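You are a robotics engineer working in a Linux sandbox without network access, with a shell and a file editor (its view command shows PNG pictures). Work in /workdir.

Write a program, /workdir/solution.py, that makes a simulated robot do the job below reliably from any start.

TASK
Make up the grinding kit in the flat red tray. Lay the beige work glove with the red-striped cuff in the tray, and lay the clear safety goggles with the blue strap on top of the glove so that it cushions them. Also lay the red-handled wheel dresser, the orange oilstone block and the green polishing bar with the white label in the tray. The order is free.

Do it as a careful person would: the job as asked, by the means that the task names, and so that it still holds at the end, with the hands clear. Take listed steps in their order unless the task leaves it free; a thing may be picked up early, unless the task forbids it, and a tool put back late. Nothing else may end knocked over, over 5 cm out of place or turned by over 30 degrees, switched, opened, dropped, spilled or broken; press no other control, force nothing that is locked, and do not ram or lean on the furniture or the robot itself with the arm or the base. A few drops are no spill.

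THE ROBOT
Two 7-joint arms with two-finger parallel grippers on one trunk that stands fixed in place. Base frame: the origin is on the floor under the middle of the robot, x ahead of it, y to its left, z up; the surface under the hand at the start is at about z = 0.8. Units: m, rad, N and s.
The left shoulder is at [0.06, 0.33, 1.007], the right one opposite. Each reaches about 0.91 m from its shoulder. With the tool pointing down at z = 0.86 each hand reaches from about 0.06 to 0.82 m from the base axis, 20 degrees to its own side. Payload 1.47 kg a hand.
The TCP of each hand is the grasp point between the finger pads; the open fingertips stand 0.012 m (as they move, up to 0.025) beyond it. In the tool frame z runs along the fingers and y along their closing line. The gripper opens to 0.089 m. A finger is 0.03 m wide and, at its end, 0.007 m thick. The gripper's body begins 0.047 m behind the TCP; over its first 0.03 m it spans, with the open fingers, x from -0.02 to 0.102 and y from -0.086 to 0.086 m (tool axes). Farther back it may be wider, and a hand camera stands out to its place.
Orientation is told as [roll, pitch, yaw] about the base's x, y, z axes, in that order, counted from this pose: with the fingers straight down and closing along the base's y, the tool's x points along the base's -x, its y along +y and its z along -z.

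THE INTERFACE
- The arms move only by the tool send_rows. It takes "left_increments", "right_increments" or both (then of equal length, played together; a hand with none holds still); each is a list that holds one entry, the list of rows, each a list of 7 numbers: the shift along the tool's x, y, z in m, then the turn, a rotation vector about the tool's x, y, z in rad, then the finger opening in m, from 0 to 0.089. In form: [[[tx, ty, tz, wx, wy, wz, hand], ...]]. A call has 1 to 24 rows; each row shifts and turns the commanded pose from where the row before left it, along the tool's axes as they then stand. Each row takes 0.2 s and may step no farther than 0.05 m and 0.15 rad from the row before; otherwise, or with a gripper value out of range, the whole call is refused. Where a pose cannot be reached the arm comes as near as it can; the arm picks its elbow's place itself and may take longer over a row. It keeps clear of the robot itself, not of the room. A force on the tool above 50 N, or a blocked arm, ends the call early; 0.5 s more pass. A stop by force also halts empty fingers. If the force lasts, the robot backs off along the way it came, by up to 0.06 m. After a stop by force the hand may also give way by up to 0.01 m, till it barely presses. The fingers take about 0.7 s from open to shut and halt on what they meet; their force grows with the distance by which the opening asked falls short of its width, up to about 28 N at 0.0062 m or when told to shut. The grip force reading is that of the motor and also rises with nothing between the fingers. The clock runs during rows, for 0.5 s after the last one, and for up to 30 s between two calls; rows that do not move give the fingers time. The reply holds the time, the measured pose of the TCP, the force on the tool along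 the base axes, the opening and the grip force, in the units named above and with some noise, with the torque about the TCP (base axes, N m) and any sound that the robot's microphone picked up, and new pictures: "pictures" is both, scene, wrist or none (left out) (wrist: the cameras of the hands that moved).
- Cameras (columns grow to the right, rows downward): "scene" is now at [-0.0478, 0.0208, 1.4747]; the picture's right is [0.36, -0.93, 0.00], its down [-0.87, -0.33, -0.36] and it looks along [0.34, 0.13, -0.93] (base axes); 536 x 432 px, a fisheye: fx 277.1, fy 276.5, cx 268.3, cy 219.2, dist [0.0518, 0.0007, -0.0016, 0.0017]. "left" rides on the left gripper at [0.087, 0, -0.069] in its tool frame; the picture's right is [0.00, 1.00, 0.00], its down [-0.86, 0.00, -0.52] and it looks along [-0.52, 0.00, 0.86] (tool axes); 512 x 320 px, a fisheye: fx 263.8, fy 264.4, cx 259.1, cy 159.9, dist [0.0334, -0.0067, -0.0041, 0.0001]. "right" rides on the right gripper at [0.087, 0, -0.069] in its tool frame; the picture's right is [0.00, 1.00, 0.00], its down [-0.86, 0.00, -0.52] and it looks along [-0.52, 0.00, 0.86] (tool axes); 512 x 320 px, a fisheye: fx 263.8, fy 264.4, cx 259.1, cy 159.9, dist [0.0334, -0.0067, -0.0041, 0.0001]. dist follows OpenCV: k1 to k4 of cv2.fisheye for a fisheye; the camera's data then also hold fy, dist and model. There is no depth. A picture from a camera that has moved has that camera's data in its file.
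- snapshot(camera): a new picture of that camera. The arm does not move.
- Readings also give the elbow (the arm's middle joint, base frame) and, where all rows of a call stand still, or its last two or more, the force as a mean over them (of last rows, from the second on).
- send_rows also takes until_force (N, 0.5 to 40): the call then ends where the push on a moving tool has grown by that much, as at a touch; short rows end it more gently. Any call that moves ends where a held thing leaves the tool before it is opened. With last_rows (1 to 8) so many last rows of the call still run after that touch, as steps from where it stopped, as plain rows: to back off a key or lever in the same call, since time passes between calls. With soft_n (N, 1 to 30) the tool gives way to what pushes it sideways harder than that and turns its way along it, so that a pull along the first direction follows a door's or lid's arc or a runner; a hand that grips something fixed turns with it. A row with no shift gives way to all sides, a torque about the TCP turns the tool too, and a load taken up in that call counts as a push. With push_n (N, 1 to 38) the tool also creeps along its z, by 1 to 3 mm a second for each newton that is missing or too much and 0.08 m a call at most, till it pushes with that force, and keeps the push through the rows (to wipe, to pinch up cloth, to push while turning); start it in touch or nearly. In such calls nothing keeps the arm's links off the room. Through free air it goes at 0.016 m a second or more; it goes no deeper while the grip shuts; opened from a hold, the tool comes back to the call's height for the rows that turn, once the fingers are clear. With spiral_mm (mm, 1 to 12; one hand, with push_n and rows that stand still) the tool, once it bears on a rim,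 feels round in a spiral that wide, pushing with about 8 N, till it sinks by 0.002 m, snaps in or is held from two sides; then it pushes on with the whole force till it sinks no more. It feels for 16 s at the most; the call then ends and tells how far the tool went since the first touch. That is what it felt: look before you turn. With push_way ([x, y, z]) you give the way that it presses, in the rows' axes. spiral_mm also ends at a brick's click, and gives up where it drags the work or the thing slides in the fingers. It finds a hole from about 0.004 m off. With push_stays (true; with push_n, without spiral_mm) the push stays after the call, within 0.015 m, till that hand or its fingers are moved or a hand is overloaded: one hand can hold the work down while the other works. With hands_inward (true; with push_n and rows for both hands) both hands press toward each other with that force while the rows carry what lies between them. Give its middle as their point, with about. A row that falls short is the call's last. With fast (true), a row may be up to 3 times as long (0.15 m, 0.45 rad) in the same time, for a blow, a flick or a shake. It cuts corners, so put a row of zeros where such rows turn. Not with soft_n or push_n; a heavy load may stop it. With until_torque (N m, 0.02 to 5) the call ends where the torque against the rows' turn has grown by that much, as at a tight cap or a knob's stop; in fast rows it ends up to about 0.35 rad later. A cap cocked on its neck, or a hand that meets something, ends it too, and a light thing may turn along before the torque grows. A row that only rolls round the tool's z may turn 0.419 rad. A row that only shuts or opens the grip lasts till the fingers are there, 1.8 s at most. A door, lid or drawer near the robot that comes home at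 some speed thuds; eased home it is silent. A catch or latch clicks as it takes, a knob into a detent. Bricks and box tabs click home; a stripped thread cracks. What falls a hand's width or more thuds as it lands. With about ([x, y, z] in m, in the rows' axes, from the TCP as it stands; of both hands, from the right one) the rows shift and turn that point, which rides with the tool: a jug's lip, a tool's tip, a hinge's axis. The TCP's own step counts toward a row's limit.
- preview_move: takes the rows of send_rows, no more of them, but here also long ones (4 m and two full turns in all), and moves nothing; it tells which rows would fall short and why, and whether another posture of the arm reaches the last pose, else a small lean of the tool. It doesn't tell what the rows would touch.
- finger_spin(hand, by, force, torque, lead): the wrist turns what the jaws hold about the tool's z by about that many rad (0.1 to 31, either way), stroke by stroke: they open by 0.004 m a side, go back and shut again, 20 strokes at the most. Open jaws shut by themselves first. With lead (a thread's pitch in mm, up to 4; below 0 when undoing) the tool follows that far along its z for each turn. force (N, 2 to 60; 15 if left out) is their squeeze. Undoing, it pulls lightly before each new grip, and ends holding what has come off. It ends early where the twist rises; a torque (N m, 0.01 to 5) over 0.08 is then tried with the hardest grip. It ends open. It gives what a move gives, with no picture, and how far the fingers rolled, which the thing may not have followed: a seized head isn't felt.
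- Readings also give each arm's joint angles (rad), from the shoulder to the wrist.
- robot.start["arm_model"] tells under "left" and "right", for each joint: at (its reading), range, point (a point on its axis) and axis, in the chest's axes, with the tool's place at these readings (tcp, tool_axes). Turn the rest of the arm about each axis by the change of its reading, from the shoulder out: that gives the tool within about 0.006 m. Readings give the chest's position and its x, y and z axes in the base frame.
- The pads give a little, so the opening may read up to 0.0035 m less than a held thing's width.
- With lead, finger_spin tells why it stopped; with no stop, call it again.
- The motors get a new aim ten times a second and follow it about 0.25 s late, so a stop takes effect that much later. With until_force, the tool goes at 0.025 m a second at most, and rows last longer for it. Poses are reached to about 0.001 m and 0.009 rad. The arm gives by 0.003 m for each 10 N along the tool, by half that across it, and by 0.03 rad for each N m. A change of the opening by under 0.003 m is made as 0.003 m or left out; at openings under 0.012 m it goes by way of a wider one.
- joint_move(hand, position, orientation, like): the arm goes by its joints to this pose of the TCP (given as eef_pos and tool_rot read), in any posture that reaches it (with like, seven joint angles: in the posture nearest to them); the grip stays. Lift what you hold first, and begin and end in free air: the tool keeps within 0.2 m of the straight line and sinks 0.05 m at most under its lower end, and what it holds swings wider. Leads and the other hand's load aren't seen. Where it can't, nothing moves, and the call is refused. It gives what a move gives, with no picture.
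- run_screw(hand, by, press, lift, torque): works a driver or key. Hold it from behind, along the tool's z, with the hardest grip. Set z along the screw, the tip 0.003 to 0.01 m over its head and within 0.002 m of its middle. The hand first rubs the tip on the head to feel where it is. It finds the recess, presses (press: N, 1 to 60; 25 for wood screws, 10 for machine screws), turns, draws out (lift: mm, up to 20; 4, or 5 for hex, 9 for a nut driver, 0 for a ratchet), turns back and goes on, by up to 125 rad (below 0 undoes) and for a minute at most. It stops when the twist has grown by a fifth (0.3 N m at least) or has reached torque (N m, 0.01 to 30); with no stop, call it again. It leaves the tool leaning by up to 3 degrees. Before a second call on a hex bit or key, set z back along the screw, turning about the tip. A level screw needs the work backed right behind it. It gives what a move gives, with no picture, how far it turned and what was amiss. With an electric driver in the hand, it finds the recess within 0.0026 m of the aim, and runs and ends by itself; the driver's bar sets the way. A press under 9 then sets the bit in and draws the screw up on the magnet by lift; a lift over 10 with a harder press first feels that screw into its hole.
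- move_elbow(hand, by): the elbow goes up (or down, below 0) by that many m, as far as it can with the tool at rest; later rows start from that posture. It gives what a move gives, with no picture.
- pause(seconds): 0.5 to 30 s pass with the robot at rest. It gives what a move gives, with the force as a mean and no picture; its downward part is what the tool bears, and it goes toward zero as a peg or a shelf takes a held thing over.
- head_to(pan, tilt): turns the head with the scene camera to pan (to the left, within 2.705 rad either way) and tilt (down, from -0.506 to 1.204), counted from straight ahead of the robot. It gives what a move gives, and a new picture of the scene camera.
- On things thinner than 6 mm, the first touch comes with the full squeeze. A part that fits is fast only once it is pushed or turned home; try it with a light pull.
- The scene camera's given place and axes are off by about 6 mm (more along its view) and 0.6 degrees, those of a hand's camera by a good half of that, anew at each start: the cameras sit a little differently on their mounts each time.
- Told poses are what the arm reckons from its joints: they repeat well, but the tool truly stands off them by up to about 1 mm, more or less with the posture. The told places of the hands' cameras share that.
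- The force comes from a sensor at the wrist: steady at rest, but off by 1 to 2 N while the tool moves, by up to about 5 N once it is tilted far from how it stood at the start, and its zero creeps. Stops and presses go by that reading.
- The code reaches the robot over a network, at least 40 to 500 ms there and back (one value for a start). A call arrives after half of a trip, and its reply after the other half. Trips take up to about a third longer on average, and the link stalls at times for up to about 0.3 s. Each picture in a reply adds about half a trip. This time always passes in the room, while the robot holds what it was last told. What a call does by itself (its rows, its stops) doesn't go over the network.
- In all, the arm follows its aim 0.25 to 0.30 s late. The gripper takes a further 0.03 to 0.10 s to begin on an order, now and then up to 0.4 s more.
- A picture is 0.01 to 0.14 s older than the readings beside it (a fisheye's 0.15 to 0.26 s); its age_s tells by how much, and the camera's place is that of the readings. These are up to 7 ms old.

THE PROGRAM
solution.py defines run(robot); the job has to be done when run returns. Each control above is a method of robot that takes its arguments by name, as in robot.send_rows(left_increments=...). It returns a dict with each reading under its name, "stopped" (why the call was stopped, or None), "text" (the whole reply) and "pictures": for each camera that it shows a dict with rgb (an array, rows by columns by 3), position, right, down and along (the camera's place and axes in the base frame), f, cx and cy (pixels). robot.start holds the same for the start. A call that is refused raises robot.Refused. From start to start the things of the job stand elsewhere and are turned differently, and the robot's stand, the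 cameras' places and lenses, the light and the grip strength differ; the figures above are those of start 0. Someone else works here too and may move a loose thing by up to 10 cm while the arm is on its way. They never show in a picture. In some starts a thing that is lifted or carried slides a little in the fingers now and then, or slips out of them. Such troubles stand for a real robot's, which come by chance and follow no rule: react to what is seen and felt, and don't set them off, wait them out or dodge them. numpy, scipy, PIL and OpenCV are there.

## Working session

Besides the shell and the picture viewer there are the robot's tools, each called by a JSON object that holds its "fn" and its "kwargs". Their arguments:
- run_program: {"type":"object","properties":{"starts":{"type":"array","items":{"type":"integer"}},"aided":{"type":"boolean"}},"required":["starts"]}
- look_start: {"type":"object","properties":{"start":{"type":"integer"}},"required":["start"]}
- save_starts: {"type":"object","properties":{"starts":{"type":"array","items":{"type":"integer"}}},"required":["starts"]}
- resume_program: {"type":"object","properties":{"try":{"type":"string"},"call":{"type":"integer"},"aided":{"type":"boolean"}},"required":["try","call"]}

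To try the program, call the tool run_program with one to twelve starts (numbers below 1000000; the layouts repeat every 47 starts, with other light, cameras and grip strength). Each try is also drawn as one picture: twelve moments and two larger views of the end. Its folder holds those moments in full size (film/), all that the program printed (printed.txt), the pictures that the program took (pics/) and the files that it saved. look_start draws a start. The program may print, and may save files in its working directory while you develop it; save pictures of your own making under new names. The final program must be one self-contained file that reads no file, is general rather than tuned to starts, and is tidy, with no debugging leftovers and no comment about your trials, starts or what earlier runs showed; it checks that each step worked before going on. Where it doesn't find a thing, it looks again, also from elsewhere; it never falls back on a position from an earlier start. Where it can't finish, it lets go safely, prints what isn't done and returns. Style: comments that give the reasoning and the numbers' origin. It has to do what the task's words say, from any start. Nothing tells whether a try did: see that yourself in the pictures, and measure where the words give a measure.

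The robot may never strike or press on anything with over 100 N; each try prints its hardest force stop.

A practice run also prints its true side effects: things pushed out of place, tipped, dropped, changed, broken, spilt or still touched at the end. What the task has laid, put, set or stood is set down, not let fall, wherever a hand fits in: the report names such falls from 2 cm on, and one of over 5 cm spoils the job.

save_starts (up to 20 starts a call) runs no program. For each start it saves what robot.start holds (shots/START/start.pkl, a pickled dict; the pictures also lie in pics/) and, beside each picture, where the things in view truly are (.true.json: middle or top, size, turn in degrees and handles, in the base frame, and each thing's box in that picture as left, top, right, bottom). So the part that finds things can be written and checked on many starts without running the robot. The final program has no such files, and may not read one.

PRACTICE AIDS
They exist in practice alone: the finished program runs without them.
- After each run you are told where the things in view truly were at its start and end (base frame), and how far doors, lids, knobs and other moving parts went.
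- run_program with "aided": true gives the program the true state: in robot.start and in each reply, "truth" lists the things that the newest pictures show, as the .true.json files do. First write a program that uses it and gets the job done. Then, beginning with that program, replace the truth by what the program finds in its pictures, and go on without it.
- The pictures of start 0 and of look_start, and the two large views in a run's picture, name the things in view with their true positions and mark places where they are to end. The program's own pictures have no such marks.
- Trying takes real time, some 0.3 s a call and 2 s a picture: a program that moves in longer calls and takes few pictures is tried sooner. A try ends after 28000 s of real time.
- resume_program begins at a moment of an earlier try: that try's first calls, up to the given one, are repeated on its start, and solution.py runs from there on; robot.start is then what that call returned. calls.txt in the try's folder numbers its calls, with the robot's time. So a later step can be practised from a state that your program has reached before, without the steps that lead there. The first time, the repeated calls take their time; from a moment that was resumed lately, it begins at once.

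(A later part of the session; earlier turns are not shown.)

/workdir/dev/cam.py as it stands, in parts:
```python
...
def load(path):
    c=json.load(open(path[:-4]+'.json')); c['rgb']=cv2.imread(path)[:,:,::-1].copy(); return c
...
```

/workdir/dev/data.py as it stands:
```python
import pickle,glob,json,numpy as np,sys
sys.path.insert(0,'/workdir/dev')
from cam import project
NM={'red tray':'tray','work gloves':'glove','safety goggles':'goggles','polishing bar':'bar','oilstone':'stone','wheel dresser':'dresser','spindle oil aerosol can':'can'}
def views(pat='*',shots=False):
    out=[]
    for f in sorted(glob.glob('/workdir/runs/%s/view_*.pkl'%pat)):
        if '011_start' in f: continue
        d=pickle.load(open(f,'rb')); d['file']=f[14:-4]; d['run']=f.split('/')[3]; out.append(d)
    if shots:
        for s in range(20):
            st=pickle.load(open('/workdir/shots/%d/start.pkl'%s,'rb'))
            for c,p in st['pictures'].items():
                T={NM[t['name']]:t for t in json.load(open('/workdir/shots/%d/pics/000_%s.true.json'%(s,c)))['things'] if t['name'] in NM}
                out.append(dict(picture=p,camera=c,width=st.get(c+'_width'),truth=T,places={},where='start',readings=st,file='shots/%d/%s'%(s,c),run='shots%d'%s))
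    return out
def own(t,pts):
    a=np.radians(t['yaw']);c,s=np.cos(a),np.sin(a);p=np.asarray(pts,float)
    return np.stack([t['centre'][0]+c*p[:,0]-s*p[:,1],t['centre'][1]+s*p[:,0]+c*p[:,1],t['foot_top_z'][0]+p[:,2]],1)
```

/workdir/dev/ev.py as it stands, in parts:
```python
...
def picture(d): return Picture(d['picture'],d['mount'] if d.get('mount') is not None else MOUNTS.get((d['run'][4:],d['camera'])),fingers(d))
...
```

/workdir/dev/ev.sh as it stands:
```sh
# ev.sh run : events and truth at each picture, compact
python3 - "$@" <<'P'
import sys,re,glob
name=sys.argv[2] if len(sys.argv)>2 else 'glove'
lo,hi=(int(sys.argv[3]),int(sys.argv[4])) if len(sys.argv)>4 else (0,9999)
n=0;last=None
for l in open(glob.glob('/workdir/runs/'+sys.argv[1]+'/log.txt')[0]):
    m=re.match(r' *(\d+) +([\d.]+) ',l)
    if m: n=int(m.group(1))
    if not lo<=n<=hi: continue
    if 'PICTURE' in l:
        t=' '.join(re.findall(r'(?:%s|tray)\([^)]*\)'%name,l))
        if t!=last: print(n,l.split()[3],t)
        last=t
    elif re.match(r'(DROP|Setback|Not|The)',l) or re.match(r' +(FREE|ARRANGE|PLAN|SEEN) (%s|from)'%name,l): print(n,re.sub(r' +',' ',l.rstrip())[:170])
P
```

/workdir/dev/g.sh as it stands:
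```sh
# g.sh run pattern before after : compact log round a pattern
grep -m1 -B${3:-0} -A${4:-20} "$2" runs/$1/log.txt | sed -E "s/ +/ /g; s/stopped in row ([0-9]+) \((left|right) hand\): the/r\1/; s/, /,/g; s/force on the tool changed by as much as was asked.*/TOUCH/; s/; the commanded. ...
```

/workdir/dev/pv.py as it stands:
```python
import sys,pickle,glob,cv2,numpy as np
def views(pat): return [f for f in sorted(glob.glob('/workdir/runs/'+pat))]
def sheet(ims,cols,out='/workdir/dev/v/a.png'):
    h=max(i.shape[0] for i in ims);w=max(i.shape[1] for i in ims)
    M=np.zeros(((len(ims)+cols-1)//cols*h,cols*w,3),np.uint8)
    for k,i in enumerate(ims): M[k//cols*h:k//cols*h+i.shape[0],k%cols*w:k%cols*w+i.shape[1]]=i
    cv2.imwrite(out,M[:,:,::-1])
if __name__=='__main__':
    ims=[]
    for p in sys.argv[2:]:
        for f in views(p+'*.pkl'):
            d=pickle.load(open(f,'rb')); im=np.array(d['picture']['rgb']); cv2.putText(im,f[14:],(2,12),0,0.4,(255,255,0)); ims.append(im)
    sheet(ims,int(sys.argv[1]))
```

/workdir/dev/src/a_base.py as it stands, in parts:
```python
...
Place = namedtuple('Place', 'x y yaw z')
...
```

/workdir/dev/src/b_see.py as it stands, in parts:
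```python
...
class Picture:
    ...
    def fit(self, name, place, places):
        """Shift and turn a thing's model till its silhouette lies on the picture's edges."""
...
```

```bash
cd /workdir; bash dev/g.sh 030_start14 "DROP dresser" 0 42 | cut -c1-190; echo; bash dev/ev.sh 030_start13 glove 26 200 | grep -v "SEEN\|PLAN"; bash dev/ev.sh 030_start55 glove 26 200 | grep -v "SEEN\|PLAN"
```

```text
DROP dresser [ 0.548 -0.334 0.874] ([0.538,-0.332,0.812],-9.0,1,[0.8,0.824])
Setback: the dresser was let fall
196 439.7 r let_go<attempt n2 p [0.5478,-0.3328,0.9093] r [0.0,-0.0,3.01] F [0.0,-1.0,-0.6] w 0.0357 
 PLAN dresser [ 0.548 -0.334 0. 0.8 ] right cost 4.5 open 0.041 pick [0. 0. 0.] hold [0. 0. 0.] at [0.012 0. 0.029] spot [-0.048 -0.09 0. ] target 0.643 -0.208 15 (0.1s)
197 441.8 r reach<travel<view n4 p [0.5707,-0.3338,0.9574] r [0.0,0.0,3.14] F [0.3,-0.6,-0.3] w 0.0887 
199 442.9 PICTURE right view<inspect<approach 
 SEEN glove 0.697 -0.058 -164 z0.802 shown 0.48 match 0.89 doubt 8 moved 7
 SEEN dresser 0.533 -0.331 -9 z0.800 shown 1.00 match 0.90 doubt 4 moved 26
 PLAN dresser [ 0.533 -0.331 -0.157 0.8 ] right cost 9.7 open 0.074 pick [ 0.6 -0.09 2.74] hold [ 0.6 -0.04 3.14] at [0.057 0.001 0.033] spot [-0.036 -0.09 3.142] target 0.654 -0.208 -164 (0
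200 450.1 r reach<travel<approach n24 p [0.5872,-0.3436,0.8758] r [-0.1,0.58,-0.72] F [-2.0,-1.0,0.1] w 0.0741 
201 451.2 r reach<travel<approach n2 p [0.5878,-0.3438,0.8717] r [-0.11,0.6,-0.62] F [-2.2,-0.3,-0.4] w 0.0741 
203 452.4 PICTURE right approach<put<attempt 
 SEEN dresser 0.539 -0.330 -9 z0.800 shown 0.97 match 0.94 doubt 3 moved 7
204 455.3 r lower<descend<move_thing n8 u3.0 p [0.5882,-0.3442,0.8334] r [-0.11,0.6,-0.62] F [-2.1,-1.0,-0.1] w 0.0741 
205 456.8 r set_fingers<grip<move_thing n1 p [0.5888,-0.3451,0.8358] r [-0.1,0.59,-0.61] F [-2.1,-1.6,3.7] w 0.0326 
206 458.3 r haul<move_thing<put n4 p [0.5885,-0.3445,0.8792] r [-0.11,0.6,-0.61] F [-2.5,-1.0,-1.8] w 0.0303 
207 459.7 r haul<carry<_carry n3 u3.0 p [0.5888,-0.3347,0.8794] r [-0.11,0.59,-0.81] F [-3.2,-1.5,-1.9] w 0.0303 
208 461.2 r haul<carry<_carry n4 u3.0 p [0.5921,-0.3146,0.8788] r [-0.1,0.6,-1.18] F [-2.9,-2.0,-0.5] w 0.0303 
209 462.8 r haul<carry<_carry n4 u3.0 p [0.5931,-0.2936,0.8782] r [-0.08,0.6,-1.57] F [-2.9,-0.6,-1.2] w 0.0303 
210 464.3 r haul<carry<_carry n3 u3.0 p [0.594,-0.2791,0.8788] r [-0.08,0.6,-1.86] F [-3.5,-1.2,0.4] w 0.0303 
211 465.8 r haul<carry<_carry n4 u3.0 p [0.5968,-0.258,0.878] r [-0.07,0.59,-2.24] F [-0.6,-0.1,-0.1] w 0.0303 
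212 467.1 r haul<carry<_carry n3 u3.0 p [0.598,-0.244,0.8784] r [-0.06,0.6,-2.53] F [-1.3,-0.9,-0.2] w 0.0299 
213 468.6 r haul<carry<_carry n4 u3.0 p [0.6003,-0.2242,0.8775] r [-0.05,0.6,-2.91] F [-1.6,-2.0,-0.5] w 0.0299 
214 469.6 r haul<carry<_carry n1 u3.0 p [0.5996,-0.2224,0.8771] r [-0.05,0.6,-2.91] F [-1.3,-1.6,0.5] w 0.0299 
215 472.2 r lower<move_thing<put n10 u3.0 p [0.601,-0.222,0.844] r [-0.05,0.6,-2.9] F [0.4,-0.4,0.8] w 0.0211 STOP r10 TOUCH
216 473.3 r set_fingers<move_thing<put n1 p [0.6003,-0.2231,0.8439] r [-0.05,0.6,-2.9] F [0.7,-0.3,0.4] w 0.0367 
217 474.6 r reach<rise<move_thing n2 p [0.6007,-0.2225,0.8822] r [-0.05,0.6,-2.9] F [0.9,-0.5,0.2] w 0.0367 
218 477.6 r reach<travel<view n11 p [0.6783,-0.1199,1.1339] r [-0.04,0.3,-2.9] F [0.8,-0.5,-0.3] w 0.0887 
220 478.8 PICTURE right view<inspect<review 
 SEEN bar 0.709 -0.009 -64 z0.828 shown 1.00 match 0.81 doubt 7 moved 229
 SEEN dresser 0.652 -0.212 -167 z0.802 shown 1.00 match 0.84 doubt 6 moved 8
221 482.3 r park<survey<locate n0 p [0.1691,-0.6202,1.1198] r [-0.0,0.0,1.93] F [0.2,-0.8,-0.3] w 0.0887 
224 484.8 PICTURE scene survey<locate<inspect 
 SEEN tray 0.853 0.024 26 z0.800 shown 1.00 match 0.98 doubt 18 moved -1
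 SEEN glove 0.875 0.086 -154 z0.802 shown 1.00 match 0.90 doubt 19 moved 235
 SEEN stone 1.007 -0.007 25 z0.802 shown 1.00 match 1.00 doubt 23 moved 269
225 491.6 r reach<travel<view n24 p [0.7332,-0.1534,1.0801] r [-0.48,-0.03,1.94] F [0.9,-1.1,0.4] w 0.0887 
226 492.8 r reach<travel<view n2 p [0.7574,-0.1332,1.0782] r [-0.5,-0.02,1.94] F [0.8,-0.5,0.4] w 0.0887 
228 493.9 PICTURE right view<inspect<review 
 SEEN tray 0.860 0.020 26 z0.800 shown 0.87 match 1.01 doubt 6 moved 9
 SEEN glove 0.883 0.079 -155 z0.802 shown 1.00 match 0.95 doubt 7 moved 11
 SEEN bar 0.709 -0.002 -63 z0.802 shown 0.78 match 0.92 doubt 7 moved 8
 PLAN dresser [ 0.65 -0.211 -2.922 0.8 ] right cost 0.7 open 0.053 pick [0.3 0. 3.14] hold [0.3 0. 3.14] at [ 0.018 -0. 0.032] spot [-0.108 -0.09 3.142] target 0.802 -0.108 -154 (0.2s)

26 left glove(0.492 0.552 -113 z0.800-0.826 t0) tray(0.650 -0.026 -88 z0.800-0.825 t0)
41 DROP glove [0.689 0.082 0.94 ] ([0.655, -0.014, 0.865], -49.0, 63, [0.803, 0.926])
41 Setback: the glove was let fall
45 left glove(0.655 -0.014 -50 z0.800-0.924 t61) tray(0.660 -0.094 -79 z0.800-0.825 t0)
56 Setback: the glove is not to be seen from close by
84 Setback: the glove is not to be seen from close by
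100  FREE glove [ 0.69 -0.005 -0.968 0.825] ('left', np.float64(22.8), array([ 0.668, -0.061, -1.318, 0.802]), array([-0.015, -0.007, 0.049])) (3.0s)
113 right glove(0.662 -0.023 -55 z0.800-0.881 t28) tray(0.660 -0.094 -79 z0.800-0.825 t0)
116  FREE glove [ 0.661 -0.024 -0.657 0.825] ('left', np.float64(23.1), array([ 0.638, -0.08 , -1.357, 0.802]), array([-0.016, -0.003, 0.047])) (3.1s)
129 right glove(0.662 -0.042 -58 z0.800-0.880 t27) tray(0.660 -0.094 -79 z0.800-0.825 t0)
135  ARRANGE from [ 0.052 -0.008] -142 ('left', np.float64(0.6), array([ 0.7 , -0.036, -1.367])) (3.6s)
144 left glove(0.679 -0.030 -73 z0.800-0.881 t28) tray(0.660 -0.094 -79 z0.800-0.825 t0)
147  ARRANGE from [ 0.059 -0.052] 175 ('left', np.float64(0.3), array([ 0.698, -0.035, -1.384])) (2.5s)
154 left glove(0.680 -0.030 -73 z0.800-0.880 t27) tray(0.660 -0.094 -79 z0.800-0.825 t0)
157  ARRANGE from [ 0.055 -0.052] 175 ('left', np.float64(0.3), array([ 0.699, -0.035, -1.38 ])) (4.1s)
179 DROP bar [0.616 0.142 0.873] ([0.61, 0.149, 0.83], 111.0, 15, [0.8, 0.861])
179 Setback: the bar was let fall
184 left glove(0.678 -0.038 -71 z0.800-0.880 t27) tray(0.660 -0.094 -79 z0.800-0.825 t0)
26 left glove(0.475 0.135 156 z0.800-0.826 t0) tray(0.562 -0.214 89 z0.800-0.825 t0)
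40 DROP glove [0.527 0.004 0.945] ([0.577, -0.093, 0.846], 122.0, 15, [0.8, 0.893])
40 Setback: the glove was let fall
44 left glove(0.577 -0.093 122 z0.800-0.893 t15) tray(0.562 -0.214 89 z0.800-0.825 t0)
60 Setback: the glove is not to be seen from close by
71  FREE glove [ 0.589 -0.079 2.12 0.825] ('left', np.float64(6.0), array([ 0.555, -0.163, 1.77 , 0.802]), array([-0.009, -0.003, 0.049])) (3.4s)
81 left glove(0.541 -0.172 103 z0.801-0.854 t0) tray(0.550 -0.248 88 z0.800-0.825 t0)
85 Setback: the fingers met something above the glove
92  ARRANGE from [0.073 0.011] 16 ('left', np.float64(0.8), array([ 0.502, -0.194, 1.537])) (4.9s)
101 left glove(0.500 -0.185 88 z0.803-0.829 t0) tray(0.550 -0.248 88 z0.800-0.825 t0)
101  ARRANGE from [0.054 0.045] 1 None (3.2s)
114 DROP bar [ 0.656 -0.128 0.88 ] ([0.664, -0.116, 0.818], -89.0, 0, [0.803, 0.833])
114 Setback: the bar was let fall
148 DROP stone [ 0.728 -0.228 0.878] ([0.731, -0.215, 0.81], -99.0, 0, [0.8, 0.82])
148 Setback: the stone was let fall
189 DROP dresser [ 0.451 -0.341 0.875] ([0.452, -0.347, 0.844], 95.0, 3, [0.829, 0.859])
189 Setback: the dresser was let fall
```

```bash
cd /workdir; sed -n 200,221p runs/030_start14/calls.txt | cut -c1-200; ls runs/030_start14/film; python3 dev/pv.py 2 030_start14/view_199 030_start14/view_203 030_start14/view_220 030_start14/view_224
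```

```text
200 450.1 s send_rows
201 451.2 s send_rows
202 452.4 s pause
203 452.6 s snapshot
204 455.3 s send_rows
205 456.8 s send_rows
206 458.3 s send_rows
207 459.7 s send_rows
208 461.2 s send_rows
209 462.8 s send_rows
210 464.3 s send_rows
211 465.8 s send_rows
212 467.1 s send_rows
213 468.6 s send_rows
214 469.6 s send_rows
215 472.2 s send_rows
216 473.3 s send_rows
217 474.6 s send_rows
218 477.6 s send_rows
219 478.8 s pause
220 478.9 s snapshot
221 482.3 s joint_move
00_0s.png
01_17s.png
02_56s.png
03_86s.png
04_133s.png
05_166s.png
06_235s.png
07_294s.png
08_417s.png
09_485s.png
10_605s.png
11_607s.png
```

View /workdir/dev/v/a.png

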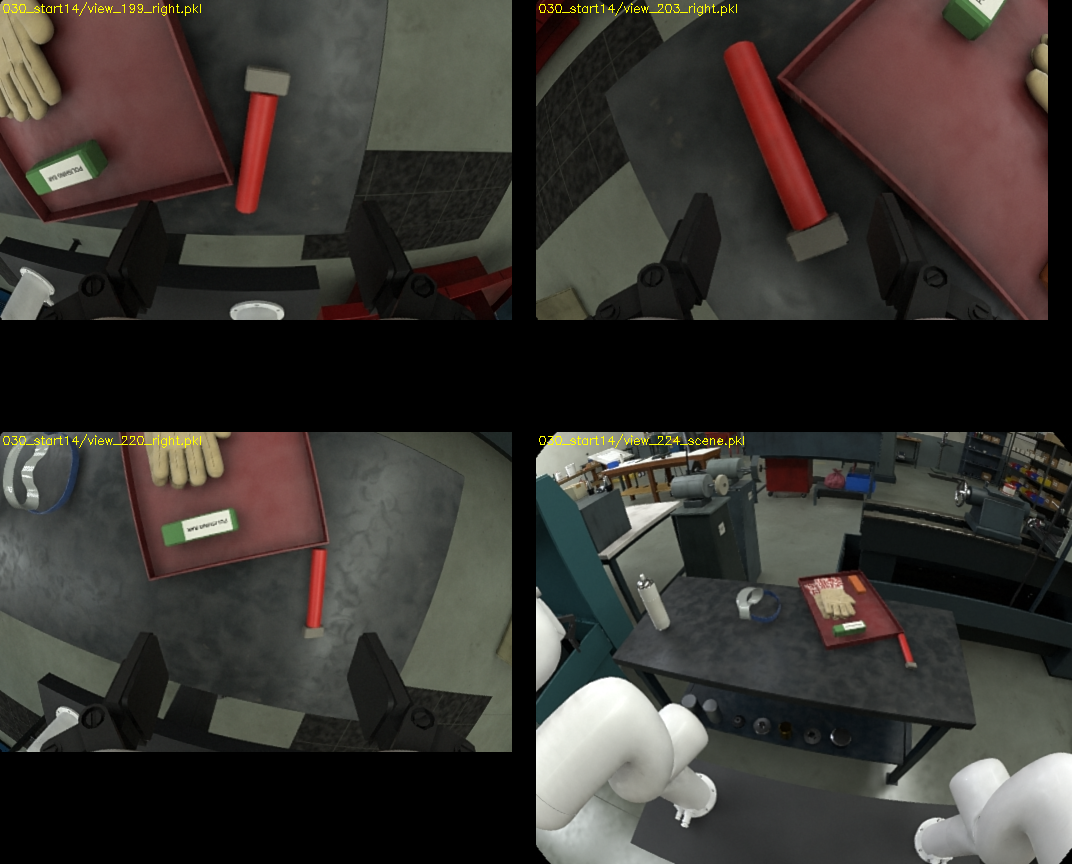

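```bash
cd /workdir; bash dev/ev.sh 030_start12 goggles 190 230 | head -8; grep -h "SEEN can" runs/030_start12/log.txt | tail -2; bash dev/ev.sh 030_start55 dresser 189 215; bash dev/ev.sh 030_start19 goggles 440 520 | head -16; bash dev/ev.sh 030_start16 glove 30 110 | grep -v "SEEN\|PLAN"
```

```text
194 left tray(0.622 -0.085 170 z0.800-0.825 t0) goggles(0.629 0.574 174 z0.799-0.876 t1)
194  PLAN goggles NONE [0.629 0.572 3. 0.8 ]
198  PLAN goggles NONE [0.631 0.576 3.027 0.8 ]
201 Setback: there is no way to grip or to slide the goggles
201  PLAN goggles NONE [0.631 0.576 3.028 0.8 ]
204  PLAN goggles NONE [0.631 0.576 3.029 0.8 ]
207 Setback: there is no way to grip or to slide the goggles
207  PLAN goggles NONE [0.631 0.576 3.028 0.8 ]
      SEEN can 0.645 0.669 4 z0.800 shown 1.00 match 0.69 doubt 22 moved -1
189 DROP dresser [ 0.451 -0.341 0.875] ([0.452, -0.347, 0.844], 95.0, 3, [0.829, 0.859])
189 Setback: the dresser was let fall
191  PLAN dresser NONE [ 0.451 -0.341 0. 0.8 ]
194 right tray(0.550 -0.248 88 z0.800-0.825 t0) dresser(0.452 -0.347 95 z0.829-0.859 t3)
194  SEEN dresser 0.453 -0.362 95 z0.802 shown 1.00 match 0.79 doubt 5 moved 120
194  PLAN dresser [ 0.453 -0.362 1.65 0.828] right cost 1.7 open 0.053 pick [ 0.15 -0.09 3.14] hold [ 0.15 -0.04 3.14] at [0.015 0.001 0.031] spot [-0.06 -0.09 0. ] target 0.
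198  SEEN dresser 0.455 -0.345 95 z0.802 shown 1.00 match 0.77 doubt 5 moved 18
201  SEEN dresser 0.451 -0.324 95 z0.802 shown 1.00 match 0.92 doubt 5 moved 39
201  PLAN dresser [ 0.451 -0.324 1.652 0.828] right cost 2.8 open 0.063 pick [ 0.15 0. -0.2 ] hold [0.15 0. 0. ] at [0.009 0. 0.031] spot [-0.048 -0.09 0. ] target 0.639 -0.2
205  SEEN dresser 0.449 -0.367 94 z0.802 shown 1.00 match 0.80 doubt 5 moved 44
208  SEEN dresser 0.450 -0.363 94 z0.802 shown 1.00 match 0.83 doubt 6 moved 39
208  PLAN dresser [ 0.45 -0.363 1.645 0.828] right cost 1.7 open 0.053 pick [ 0.15 -0.09 3.14] hold [ 0.15 -0.04 3.14] at [0.015 0.001 0.031] spot [-0.06 -0.09 0. ] target 0.
212  SEEN dresser 0.455 -0.345 95 z0.802 shown 1.00 match 0.77 doubt 5 moved 20
215  SEEN dresser 0.451 -0.324 95 z0.802 shown 1.00 match 0.91 doubt 5 moved 39
215  PLAN dresser [ 0.451 -0.324 1.652 0.828] right cost 2.7 open 0.063 pick [ 0.15 0. -0.2 ] hold [0.15 0. 0. ] at [0.009 0. 0.031] spot [-0.048 -0.09 0. ] target 0.639 -0.2
441 right tray(0.541 -0.195 -95 z0.800-0.825 t0) goggles(0.714 0.462 57 z0.799-0.876 t1)
441 Setback: the dresser does not stay where it was seen
470 Setback: the dresser does not stay where it was seen
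471  PLAN goggles [0.712 0.467 0.974 0.8 ] left cost 0.6 open 0.076 pick [0.3 0. 0. ] hold [0.3 0. 0. ] at [ 0.002 -0.055 0.056] spot [ 0. -0. 4.712] target 0.498 -0.140 -2 (
477  PLAN goggles [0.714 0.464 0.96 0.8 ] left cost 0.6 open 0.076 pick [0.3 0. 0. ] hold [0.3 0. 0. ] at [ 0.002 -0.055 0.056] spot [ 0. -0. 4.712] target 0.498 -0.140 -2 (0
485 DROP goggles [ 0.575 -0.012 0.901] ([0.565, 0.044, 0.859], 12.0, 8, [0.807, 0.911])
485 Setback: the goggles was let fall
485  PLAN goggles [ 0.575 -0.012 0. 0.8 ] left cost 4.2 open 0.076 pick [0.15 0. 3.14] hold [0.15 0. 3.14] at [-0.001 -0.055 0.055] spot [-0. 0. 1.571] target 0.498 -0.140 17
490 left tray(0.541 -0.195 -95 z0.800-0.825 t0) goggles(0.564 0.047 12 z0.795-0.915 t13)
497  SEEN goggles 0.584 0.048 4 z0.800 shown 1.00 match 0.72 doubt 13 moved -1
502  SEEN goggles 0.564 0.045 6 z0.800 shown 1.00 match 0.47 doubt 4 moved 23
502  PLAN goggles [0.564 0.045 0.113 0.832] right cost 0.0 open 0.076 pick [0. 0. 0.] hold [0. 0. 0.] at [ 0. -0.055 0.053] spot [ 0. -0. 4.712] target 0.496 -0.136 -2 (0.1s)
510  SEEN goggles 0.554 0.041 17 z0.800 shown 1.00 match 0.47 doubt 4 moved 22
510  PLAN goggles [0.554 0.041 0.301 0.828] right cost 0.0 open 0.076 pick [0. 0. 0.] hold [0. 0. 0.] at [ 0. -0.055 0.053] spot [ 0. -0. 4.712] target 0.498 -0.143 -2 (0.1s)
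516  PLAN goggles [0.553 0.04 0.327 0.828] right cost 0.0 open 0.076 pick [0. 0. 0.] hold [0. 0. 0.] at [ 0. -0.055 0.053] spot [ 0. -0. 4.712] target 0.497 -0.141 -2 (0.1s)
520 Setback: the fingers met something above the goggles
32 left glove(0.431 0.305 88 z0.800-0.826 t0) tray(0.658 -0.057 174 z0.800-0.825 t0)
40 DROP glove [ 0.523 -0. 0.944] ([0.608, -0.012, 0.83], 172.0, 7, [0.792, 0.867])
40 Setback: the glove was let fall
48 right glove(0.608 -0.012 172 z0.792-0.867 t7) tray(0.658 -0.057 174 z0.800-0.825 t0)
57 Setback: the fingers met something above the glove
61 left glove(0.607 -0.012 169 z0.792-0.867 t8) tray(0.658 -0.057 174 z0.800-0.825 t0)
61  ARRANGE from [ 0.048 -0.062] -5 None (4.2s)
81 DROP bar [0.589 0.115 0.874] ([0.609, 0.135, 0.815], -5.0, 0, [0.8, 0.83])
81 Setback: the bar was let fall
```

```bash
cd /workdir/dev; cat ev.py | head -30; cat > t17.py <<'E'
from ev import *
import glob,pickle
rows=[]
for f in sorted(glob.glob('/workdir/runs/0[23][90]_*/view_*.pkl')):
    if 'scene' in f or '/020_' in f: continue
    d=pickle.load(open(f,'rb'))
    if 'glove' not in d['truth'] or 'approach<put' in d['where'][:13]: continue
    t=d['truth']['glove']; g=d['truth'].get('goggles')
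    if g and np.hypot(g['centre'][0]-t['centre'][0],g['centre'][1]-t['centre'][1])<0.12: continue
    P={k:Place(*v[:4]) for k,v in d['places'].items()}
    pic=picture(d); s=pic.fit('glove',Place(*t['centre'][:2],np.radians(t['yaw']),0.8),P)
    if s.doubt<0.008 and s.shown>0.8: rows.append((t['foot_top_z'][1],t['tilt'],s.match,s.shown,f[14:]))
pickle.dump(rows,open('/tmp/gm.pkl','wb'))
flat=[r for r in rows if r[0]<0.832 and r[1]<5]; print(len(flat),np.percentile([r[2] for r in flat],[0,1,5,25,50]).round(2))
for r in sorted(flat,key=lambda r:r[2])[:8]: print('%.3f %d %.2f %.2f %s'%r)
import itertools
for k,g in itertools.groupby([r for r in rows if r not in flat],key=lambda r:(r[4][:11],round(r[0],2),round(r[1],-1))): print(k,[round(float(r[2]),2) for r in g][:10])
E
timeout 550 python3 t17.py
```

```text
from data import *
import time,cv2
from scipy.spatial.transform import Rotation
S={}
exec(open('/workdir/dev/src/a_base.py').read()+open('/workdir/dev/src/b_see.py').read(),S)
globals().update({k:v for k,v in S.items() if not k.startswith('__')})
def fingers(d):
    if d['camera']=='scene': return ()
    h=d['camera']; r=d['readings']
    pose=np.array(r[h+'_eef_pos']),Rotation.from_euler('xyz',r[h+'_tool_rot']).as_matrix()@ZERO_TURN
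    P=finger_points(d['width'])
    return [carried(P[P[:,1]*s>0],pose) for s in(-1,1)]
AABB={'glove':np.array([(-.120,.077),(.046,.082),(.058,.070),(.110,.057),(.118,.046),(.125,.012),(.128,-.005),(.125,-.03),(.112,-.056),(.10,-.062),(-.118,-.084),(-.135,-.038),(-.135,.03)])}
def aabb(name,pl):
    if name=='glove':
        a=np.degrees(pl.yaw)%90; return to_base(pl,[-np.interp(a,[0,8,17,36,51,66,75,84,90],[-6,-6,-2.5,2,3,-2.9,-4,-8,-6])/1e3,-np.interp(a,[0,8,17,36,51,66,75,84,90],[-7,-6,3.7,2,-4.7,-9,-8,-6,-7])/1e3,0])[:2]
    elif name in('goggles','dresser'): o=np.vstack([p.points for p in MODEL[name]])
    else: return np.array([pl.x,pl.y])
    if name=='dresser': o=np.array(box(-75,59,11)+box(59,75,18))@np.eye(2,3)/1000
    w=to_base(pl,o)[:,:2]; return (w.min(0)+w.max(0))/2
def tplace(name,t):
    z=t['foot_top_z'][0]; p=Place(*t['centre'][:2],np.radians(t['yaw']+0.7*(name=='glove')),BENCH if z<0.801 else z)
    c=aabb(name,p); return p._replace(x=2*p.x-c[0],y=2*p.y-c[1])
def err(name,pl,t):
    tp=tplace(name,t); dy=wrap(pl.yaw-tp.yaw)
    if name not in LOPSIDED: dy=wrap(2*dy)/2
    if name=='can': dy=0
    return np.array([pl.x-tp.x,pl.y-tp.y]),np.degrees(dy)
def draw(pic,im,name,pl,col=(0,255,255),k=1):
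    pts=pic.edges(name,pl,0.002)[0]Traceback (most recent call last):
  File "/workdir/dev/t17.py", line 11, in <module>
    pic=picture(d); s=pic.fit('glove',Place(*t['centre'][:2],np.radians(t['yaw']),0.8),P)
  File "/workdir/dev/ev.py", line 40, in picture
    def picture(d): return Picture(d['picture'],d['mount'] if d.get('mount') is not None else MOUNTS.get((d['run'][4:],d['camera'])),fingers(d))
                                                                                                          ~^^^^^^^
KeyError: 'run'
```

```bash
cd /workdir/dev; wc -l src/*.py; cat src/a_base.py
```

```text
  348 src/a_base.py
  258 src/b_see.py
  346 src/c_plan.py
  480 src/d_job.py
   79 src/shim.py
   13 src/shim_truth.py
 1524 total
"""Make up the grinding kit in the red tray.

The head camera finds the things roughly and the hand cameras measure them from
close by, by fitting a small coloured model of each to the pictures.  A planner
shares the tray out and picks grips that the arms reach without touching
anything else.  Each thing is carried low, set down by touch and looked at
again; what is not where it belongs is done anew.

Units are m, rad and N.  Sizes were measured in hand-camera pictures and by touch.
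"""
import contextlib
import itertools
from collections import namedtuple

import cv2
import numpy as np
from scipy.spatial import ConvexHull
from scipy.spatial.transform import Rotation

# ------------------------------------------------------------------ the things

BENCH = 0.800                       # height of the bench top
TRAY_FLOOR = BENCH + 0.002
TRAY_ROOM = np.array([0.204, 0.144])    # half the tray's inner length and width

# Length (a thing's own u axis), width (v) and height.  The glove's fingers and
# the dresser's head point along +u; the goggles' lens faces -v.
SIZE = {
    'tray': (0.420, 0.300, 0.025),
    'glove': (0.270, 0.156, 0.026),
    'goggles': (0.164, 0.159, 0.076),
    'bar': (0.120, 0.035, 0.030),
    'stone': (0.120, 0.040, 0.020),
    'dresser': (0.150, 0.036, 0.023),
    'can': (0.062, 0.062, 0.240),   # not part of the job, only to be kept clear of
}
# The glove's outline, from the cuff round the thumb and the fingers.
GLOVE_SHAPE = np.array([(-0.125, 0.082), (-0.042, 0.064), (0.055, 0.083), (0.062, 0.060),
                        (0.115, 0.058), (0.133, 0.015), (0.128, -0.030), (0.100, -0.064),
                        (-0.045, -0.064), (-0.125, -0.084), (-0.135, -0.030)])
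TOOLS = ('bar', 'stone', 'dresser')
# The glove needs the most room to be laid down, and the tall goggles would be
# in the hands' way, so they come last.
ORDER = ('glove',) + TOOLS + ('goggles',)

# Where a thing is: its middle, the heading of its u axis, the height of its foot.
Place = namedtuple('Place', 'x y yaw z')


class Setback(Exception):
    """A step did not work out; the thing has to be looked for and tried again."""


# -------------------------------------------------------------------- geometry

EX, EY, UP = np.eye(3)


def rot(axis, angle):
    """Rotation matrices about a unit axis; angle may be an array."""
    k = np.cross(np.eye(3), axis)
    angle = np.asarray(angle, float)[..., None, None]
    return np.eye(3) + np.sin(angle) * k + (1 - np.cos(angle)) * (k @ k)


def unit(v):
    return v / (np.linalg.norm(v, axis=-1, keepdims=True) + 1e-12)


def wrap(angle):
    return (angle + np.pi) % (2 * np.pi) - np.pi


def heading(v):
    return np.arctan2(v[..., 1], v[..., 0])


def to_base(place, points):
    """Points given in a thing's own axes, in the base frame."""
    return np.asarray(points) @ rot(UP, place.yaw).T + [place.x, place.y, place.z]


def to_own(place, points):
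    return (np.asarray(points) - [place.x, place.y, place.z]) @ rot(UP, place.yaw)


def pose_at(place, pose):
    """A tool pose (position, axes) given in a thing's own axes, in the base frame."""
    return to_base(place, pose[0]), rot(UP, place.yaw) @ pose[1]


def place_on(under, spot):
    """The place that a spot (a Place in the axes of the thing under it) stands for."""
    x, y, z = to_base(under, [spot.x, spot.y, spot.z])
    return Place(x, y, wrap(under.yaw + spot.yaw), z)


def raised(pose, by):
    return pose[0] + by * UP, pose[1]


def apart(a, b):
    """About how far the parts of a hand-sized thing move from place a to place b."""
    return np.hypot(a.x - b.x, a.y - b.y) + 0.06 * abs(wrap(a.yaw - b.yaw))


def outline(name, step=0.015):
    """Points round a thing's foot, in its own axes."""
    corners = np.array([(-1, 1), (1, 1), (1, -1), (-1, -1)]) * SIZE[name][:2] / 2
    corners = GLOVE_SHAPE if name == 'glove' else corners
    sides = [np.linspace(a, b, int(np.linalg.norm(b - a) / step) + 1, endpoint=False)
             for a, b in zip(corners, np.roll(corners, -1, 0))]
    return np.vstack(sides) @ np.eye(2, 3)


def blocks(places, leave_out=()):
    """The things as upright blocks: rows of x, y, yaw, half length, half width, top."""
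    rows = []
    for name, place in places.items():
        if name in leave_out:
            continue
        length, width, height = SIZE[name]
        if name == 'tray':          # four walls, 6 mm thick
            parts = [(s * 0.207, 0, 0.003, width / 2, height) for s in (-1, 1)]
            parts += [(0, s * 0.147, length / 2, 0.003, height) for s in (-1, 1)]
        elif name == 'goggles':     # the tall frame, and the lower strap behind it
            parts = [(0, -0.038, length / 2, 0.042, height), (0, 0.04, 0.078, 0.04, 0.05)]
        elif name == 'can':         # widened: it is seen less exactly, and topples easily
            parts = [(0, 0, length / 2 + 0.005, width / 2 + 0.005, height + 0.01)]
        else:
            parts = [(0, 0, length / 2, width / 2, height)]
        for u, v, half_u, half_v, top in parts:
            x, y, z = to_base(place, [u, v, top])
            rows.append((x, y, place.yaw, half_u, half_v, z))
    return rows


def clearance(points, obstacles):
    """Least distance from each set of points (..., n, 3) to the blocks; below 0 inside."""
    least = np.full(points.shape[:-2], 1.0)
    for x, y, yaw, half_u, half_v, top in obstacles:
        dx, dy, c, s = points[..., 0] - x, points[..., 1] - y, np.cos(yaw), np.sin(yaw)
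        beyond = np.stack([abs(dx * c + dy * s) - half_u, abs(dy * c - dx * s) - half_v,
                           points[..., 2] - top])
        distance = np.sqrt((np.maximum(beyond, 0) ** 2).sum(0)) + np.minimum(beyond.max(0), 0)
        least = np.minimum(least, distance.min(-1))
    return least


def perch(name, place, below):
    """The top of the highest thing that a thing lies across by 6 mm or more, else its foot."""
    inner = outline(name, 0.004) * (1 - 0.012 / np.array(SIZE[name]))
    points = to_base(place._replace(z=BENCH), inner)
    return max([place.z] + [block[-1] for block in blocks(below, [name, 'goggles', 'can'])
                            if clearance(points, [block]) < 0])


def spanned(places):
    """The sides of the area that the things span.  There, at least, the bench is under a thing."""
    points = [to_base(place, outline(name) * (name != 'glove'))     # the glove may overhang
              for name, place in places.items()]
    return ConvexHull(np.vstack(points)[:, :2], qhull_options='QJ').equations


def outside(area, points):
    """How far points lie outside an area; below 0 inside."""
    return (points[..., :2] @ area[:, :2].T + area[:, 2]).max(-1)


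# ---------------------------------------------------------------- arm and hand

HANDS = ('left', 'right')
SHOULDER = {'left': np.array([0.06, 0.33, 1.007]), 'right': np.array([0.06, -0.33, 1.007])}
# From robot.start['arm_model']: the two long links, the kink between the forearm's
# line and its joint axis, and the TCP's place along and off the last joint's axis.
UPPER_ARM, FOREARM, FOREARM_KINK, HAND_LENGTH, WRIST_OFFSET = 0.298, 0.351, 0.222, 0.247, 0.076
WIDEST = 0.089
CAMERA = np.array([0.087, 0.0, -0.069])     # the hand camera, in tool axes
ZERO_TURN = np.diag([-1.0, 1.0, -1.0])      # the tool's axes at roll = pitch = yaw = 0
NEVER = 1e6                                 # the cost of what cannot be done


def other(hand):
    return HANDS[hand == 'left']


def nearer_hand(place):
    return HANDS[int(place.y < 0)]


def tool_axes(towards, pitch=0.0, roll=0.0):
    """Fingers down and the camera side heading `towards`; pitch lifts that side."""
    return rot(UP, towards) @ rot(EX, roll) @ rot(EY, -np.asarray(pitch)) @ np.diag([1.0, -1, -1])


def overhang(opening):
    """How far the fingertips stand beyond the TCP: they swing on links 55 mm long."""
    return np.sqrt(0.055 ** 2 - (opening / 2 - 0.009) ** 2) - 0.0293


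def finger_points(opening):
    """Points on the two fingers, in tool axes; the first twelve are the tips."""
    profile = [(0, 0), (0.007, 0), (0.011, 0.008), (0.012, 0.022), (0.012, 0.035),
               (0.024, 0.048), (0.040, 0.060)]      # outwards from the pad, back from the tip
    return np.array([(x, side * (opening / 2 + out), overhang(opening) - back)
                     for out, back in profile for side in (-1, 1) for x in (-0.015, 0, 0.015)])


def hand_points(opening):
    """Points on the whole hand.  The body is as told, and narrows with the opening."""
    half = max(0.05, opening / 2 + 0.042)
    ys = np.linspace(-half, half, 5)
    body = [(x, y, -0.047) for x in np.linspace(-0.02, 0.102, 5) for y in ys]
    body += [(x, y, z) for z in (-0.08, -0.13) for x in (-0.04, 0.035, 0.11) for y in ys]
    body += [(0.05 * np.cos(a), 0.05 * np.sin(a), z)
             for z in (-0.18, -0.23) for a in np.arange(8) * np.pi / 4]
    return np.vstack([finger_points(opening), body])


def carried(points, pose):
    """Points in tool axes, in the base frame for each of many poses."""
    return points @ np.swapaxes(pose[1], -1, -2) + pose[0][..., None, :]


def posture(hand, pose):
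    """The elbow-up arm for tool poses: its wrist, its reach, the wrist's bend and twist.

    The wrist joint sits off the tool's axis, on the forearm's side, so wrist and
    forearm are found in turns.  The twist is 0 with the camera facing outwards.
    """
    position, axes = pose
    along = axes[..., 2]
    forearm = unit((position - SHOULDER[hand]) * [1, 1, 0])
    bend = np.ones(position.shape[:-1])
    for _ in range(4):
        # The arm passes a straight wrist without flipping it, by moving its elbow.
        side = forearm + 1.5 * np.maximum(0.5 - bend, 0)[..., None] * UP
        outwards = unit(side - (side * along).sum(-1, keepdims=True) * along)
        wrist = position - HAND_LENGTH * along - WRIST_OFFSET * outwards
        line = wrist - SHOULDER[hand]
        reach = np.linalg.norm(line, axis=-1)
        cosine = (FOREARM ** 2 + reach ** 2 - UPPER_ARM ** 2) / (2 * FOREARM * reach)
        slope = np.arcsin(line[..., 2] / reach) - np.arccos(np.clip(cosine, -1, 1)) - FOREARM_KINK
        forearm = (np.cos(slope)[..., None] * unit(line * [1, 1, 0])
                   + np.sin(slope)[..., None] * UP)
        bend = np.arctan2((forearm * outwards).sum(-1), (forearm * along).sum(-1))
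    twist = np.arctan2((outwards * axes[..., 1]).sum(-1), (outwards * axes[..., 0]).sum(-1))
    return wrist, reach, bend, twist


def penalty(value, easy, limit):
    """0 on the easy side, growing to 2 at the limit, and beyond that NEVER and more."""
    share = np.maximum((value - easy) / (limit - easy), 0)
    return np.where(share > 1, NEVER * share, 2 * share ** 2)


def strain(hand, pose):
    """What tool poses cost the arm.

    It is stretched out at 0.649 m; a straight wrist is a singularity; the last
    joint ends at 3.05 rad.  Near each of these the elbow would swing about.
    """
    _, reach, bend, twist = posture(hand, pose)
    across = -np.sign(SHOULDER[hand][1]) * pose[0][..., 1]      # towards the other arm
    return (penalty(reach, 0.60, 0.642) + penalty(reach, 0.26, 0.17)
            + 4 * penalty(bend, 0.6, -0.25) + penalty(abs(twist), 2.1, 2.75)
            + 2 * penalty(across, 0.1, 0.42))


def crowding(gap):
    """What a gap costs: the things' places are known to about 3 mm."""
    return 2 * penalty(gap, 0.022, 0.003)


def effort(hand, pose, opening, obstacles):
    """Strain, plus the cost of coming near the obstacles with hand or wrist."""
    pose = np.broadcast_arrays(pose[0], pose[1][..., 0])[0], pose[1]
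    points = carried(hand_points(opening), pose)
    wrist = posture(hand, pose)[0][..., None, :]
    gap = np.minimum(clearance(points, obstacles), clearance(wrist, obstacles) - 0.07)
    too_low = points[..., 18:, 2].min(-1) < BENCH + 0.006      # all but the fingers' ends
    return strain(hand, pose) + crowding(gap) + NEVER * too_low


def between(a, b, shares, turn=None):
    """Poses at shares (0 to 1) of the way from a to b, turning by `turn` about the upright."""
    if turn is None:
        turn = wrap(heading(b[1][:, 0]) - heading(a[1][:, 0]))
    rest = Rotation.from_matrix(a[1].T @ rot(UP, -turn) @ b[1]).as_rotvec()
    axes = rot(UP, turn * shares) @ a[1] @ rot(unit(rest), np.linalg.norm(rest) * shares)
    return a[0] + shares[:, None] * (b[0] - a[0]), axes


def route(hand, start, goal, opening, obstacles, load=None, area=None):
    """The cheapest of a family of ways from start to goal: a list of poses, and its cost.

    The ways rise by more or less, bow towards the shoulder (a far hand cannot turn
    freely) or away from it, and do their turning early or late.
    load: points on what the hand holds, measured from the TCP at the start.  As it
    may slip, its middle is kept over the area where the bench is known to be.
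    """
    swing = wrap(heading(goal[0] - SHOULDER[hand]) - heading(start[0] - SHOULDER[hand]))
    # Of the two ways round, take the one that does not pass the last joint's end.
    turn = swing + posture(hand, goal)[3] - posture(hand, start)[3]
    turn += wrap(heading(goal[1][:, 0]) - heading(start[1][:, 0]) - turn)
    shares = np.linspace(0, 1, 25)
    timings = (shares, np.clip(1.6 * shares - 0.6, 0, 1), np.clip(1.6 * shares, 0, 1))
    inwards = unit((SHOULDER[hand] - (start[0] + goal[0]) / 2) * [1, 1, 0])
    best, best_cost = None, np.inf
    for rise, bow, timing in itertools.product((0, 0.02, 0.045, 0.09, 0.16),
                                               (0, 0.05, -0.07, 0.1, 0.17), timings):
        cost = (20 if load is None else 100) * rise + 10 * abs(bow) + 0.2 * (timing is not shares)
        if cost >= best_cost:
            continue
        positions = between(start, goal, shares)[0] + np.outer(bow * np.sin(np.pi * shares), inwards)
        positions[:, 2] = np.maximum(positions[:, 2], min(start[0][2], goal[0][2]) + rise)
        way = positions, between(start, goal, timing, turn)[1]
        costs = effort(hand, way, opening, obstacles)
        if load is not None:
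            points = carried(load, (positions, rot(UP, turn * timing)))
            costs += (penalty(clearance(points, obstacles), 0.012, 0.003)
                      + 100 * np.maximum(outside(area, points.mean(1)), 0))
        cost += costs.max() + costs.mean()
        if cost < best_cost:
            best, best_cost = way, cost
    # One pose for every 30 mm, or for every 0.12 rad, describes the way well enough.
    count = max(np.linalg.norm(np.diff(best[0], axis=0), axis=1).sum() / 0.03, abs(turn) / 0.12, 1)
    keep = np.unique(np.linspace(0, 24, int(np.ceil(count)) + 1).round().astype(int))
    return list(zip(best[0][keep], best[1][keep])) + [goal], best_cost


def lookout(hand, target, axes, distance, obstacles):
    """A pose near the given axes from which the hand camera sees the target.

    The target lies 27 degrees off the tool's axis: near the picture's middle and
    clear of the fingers.  Leaning the hand outwards brings far targets in reach.
    """
    sight = CAMERA + distance * np.array([-0.454, 0, 0.891])
    sideways = np.cross(unit((target - SHOULDER[hand]) * [1, 1, 0]), UP)
    leans, turns = np.array(list(itertools.product(np.arange(-0.4, 0.95, 0.1),
                                                   np.arange(-3, 3.1, 0.5)))).T
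    options = rot(sideways, leans) @ rot(UP, turns) @ axes
    poses = target - options @ sight, options
    steepness = np.arccos(-(options @ unit(sight - CAMERA))[:, 2])
    costs = (effort(hand, poses, WIDEST, obstacles) + 2 * abs(leans) + abs(turns)
             + penalty(steepness, 0.5, 1.1) + penalty(poses[0][:, 2], BENCH + 0.1, BENCH + 0.06))
    best = costs.argmin()
    return poses[0][best], poses[1][best]
```

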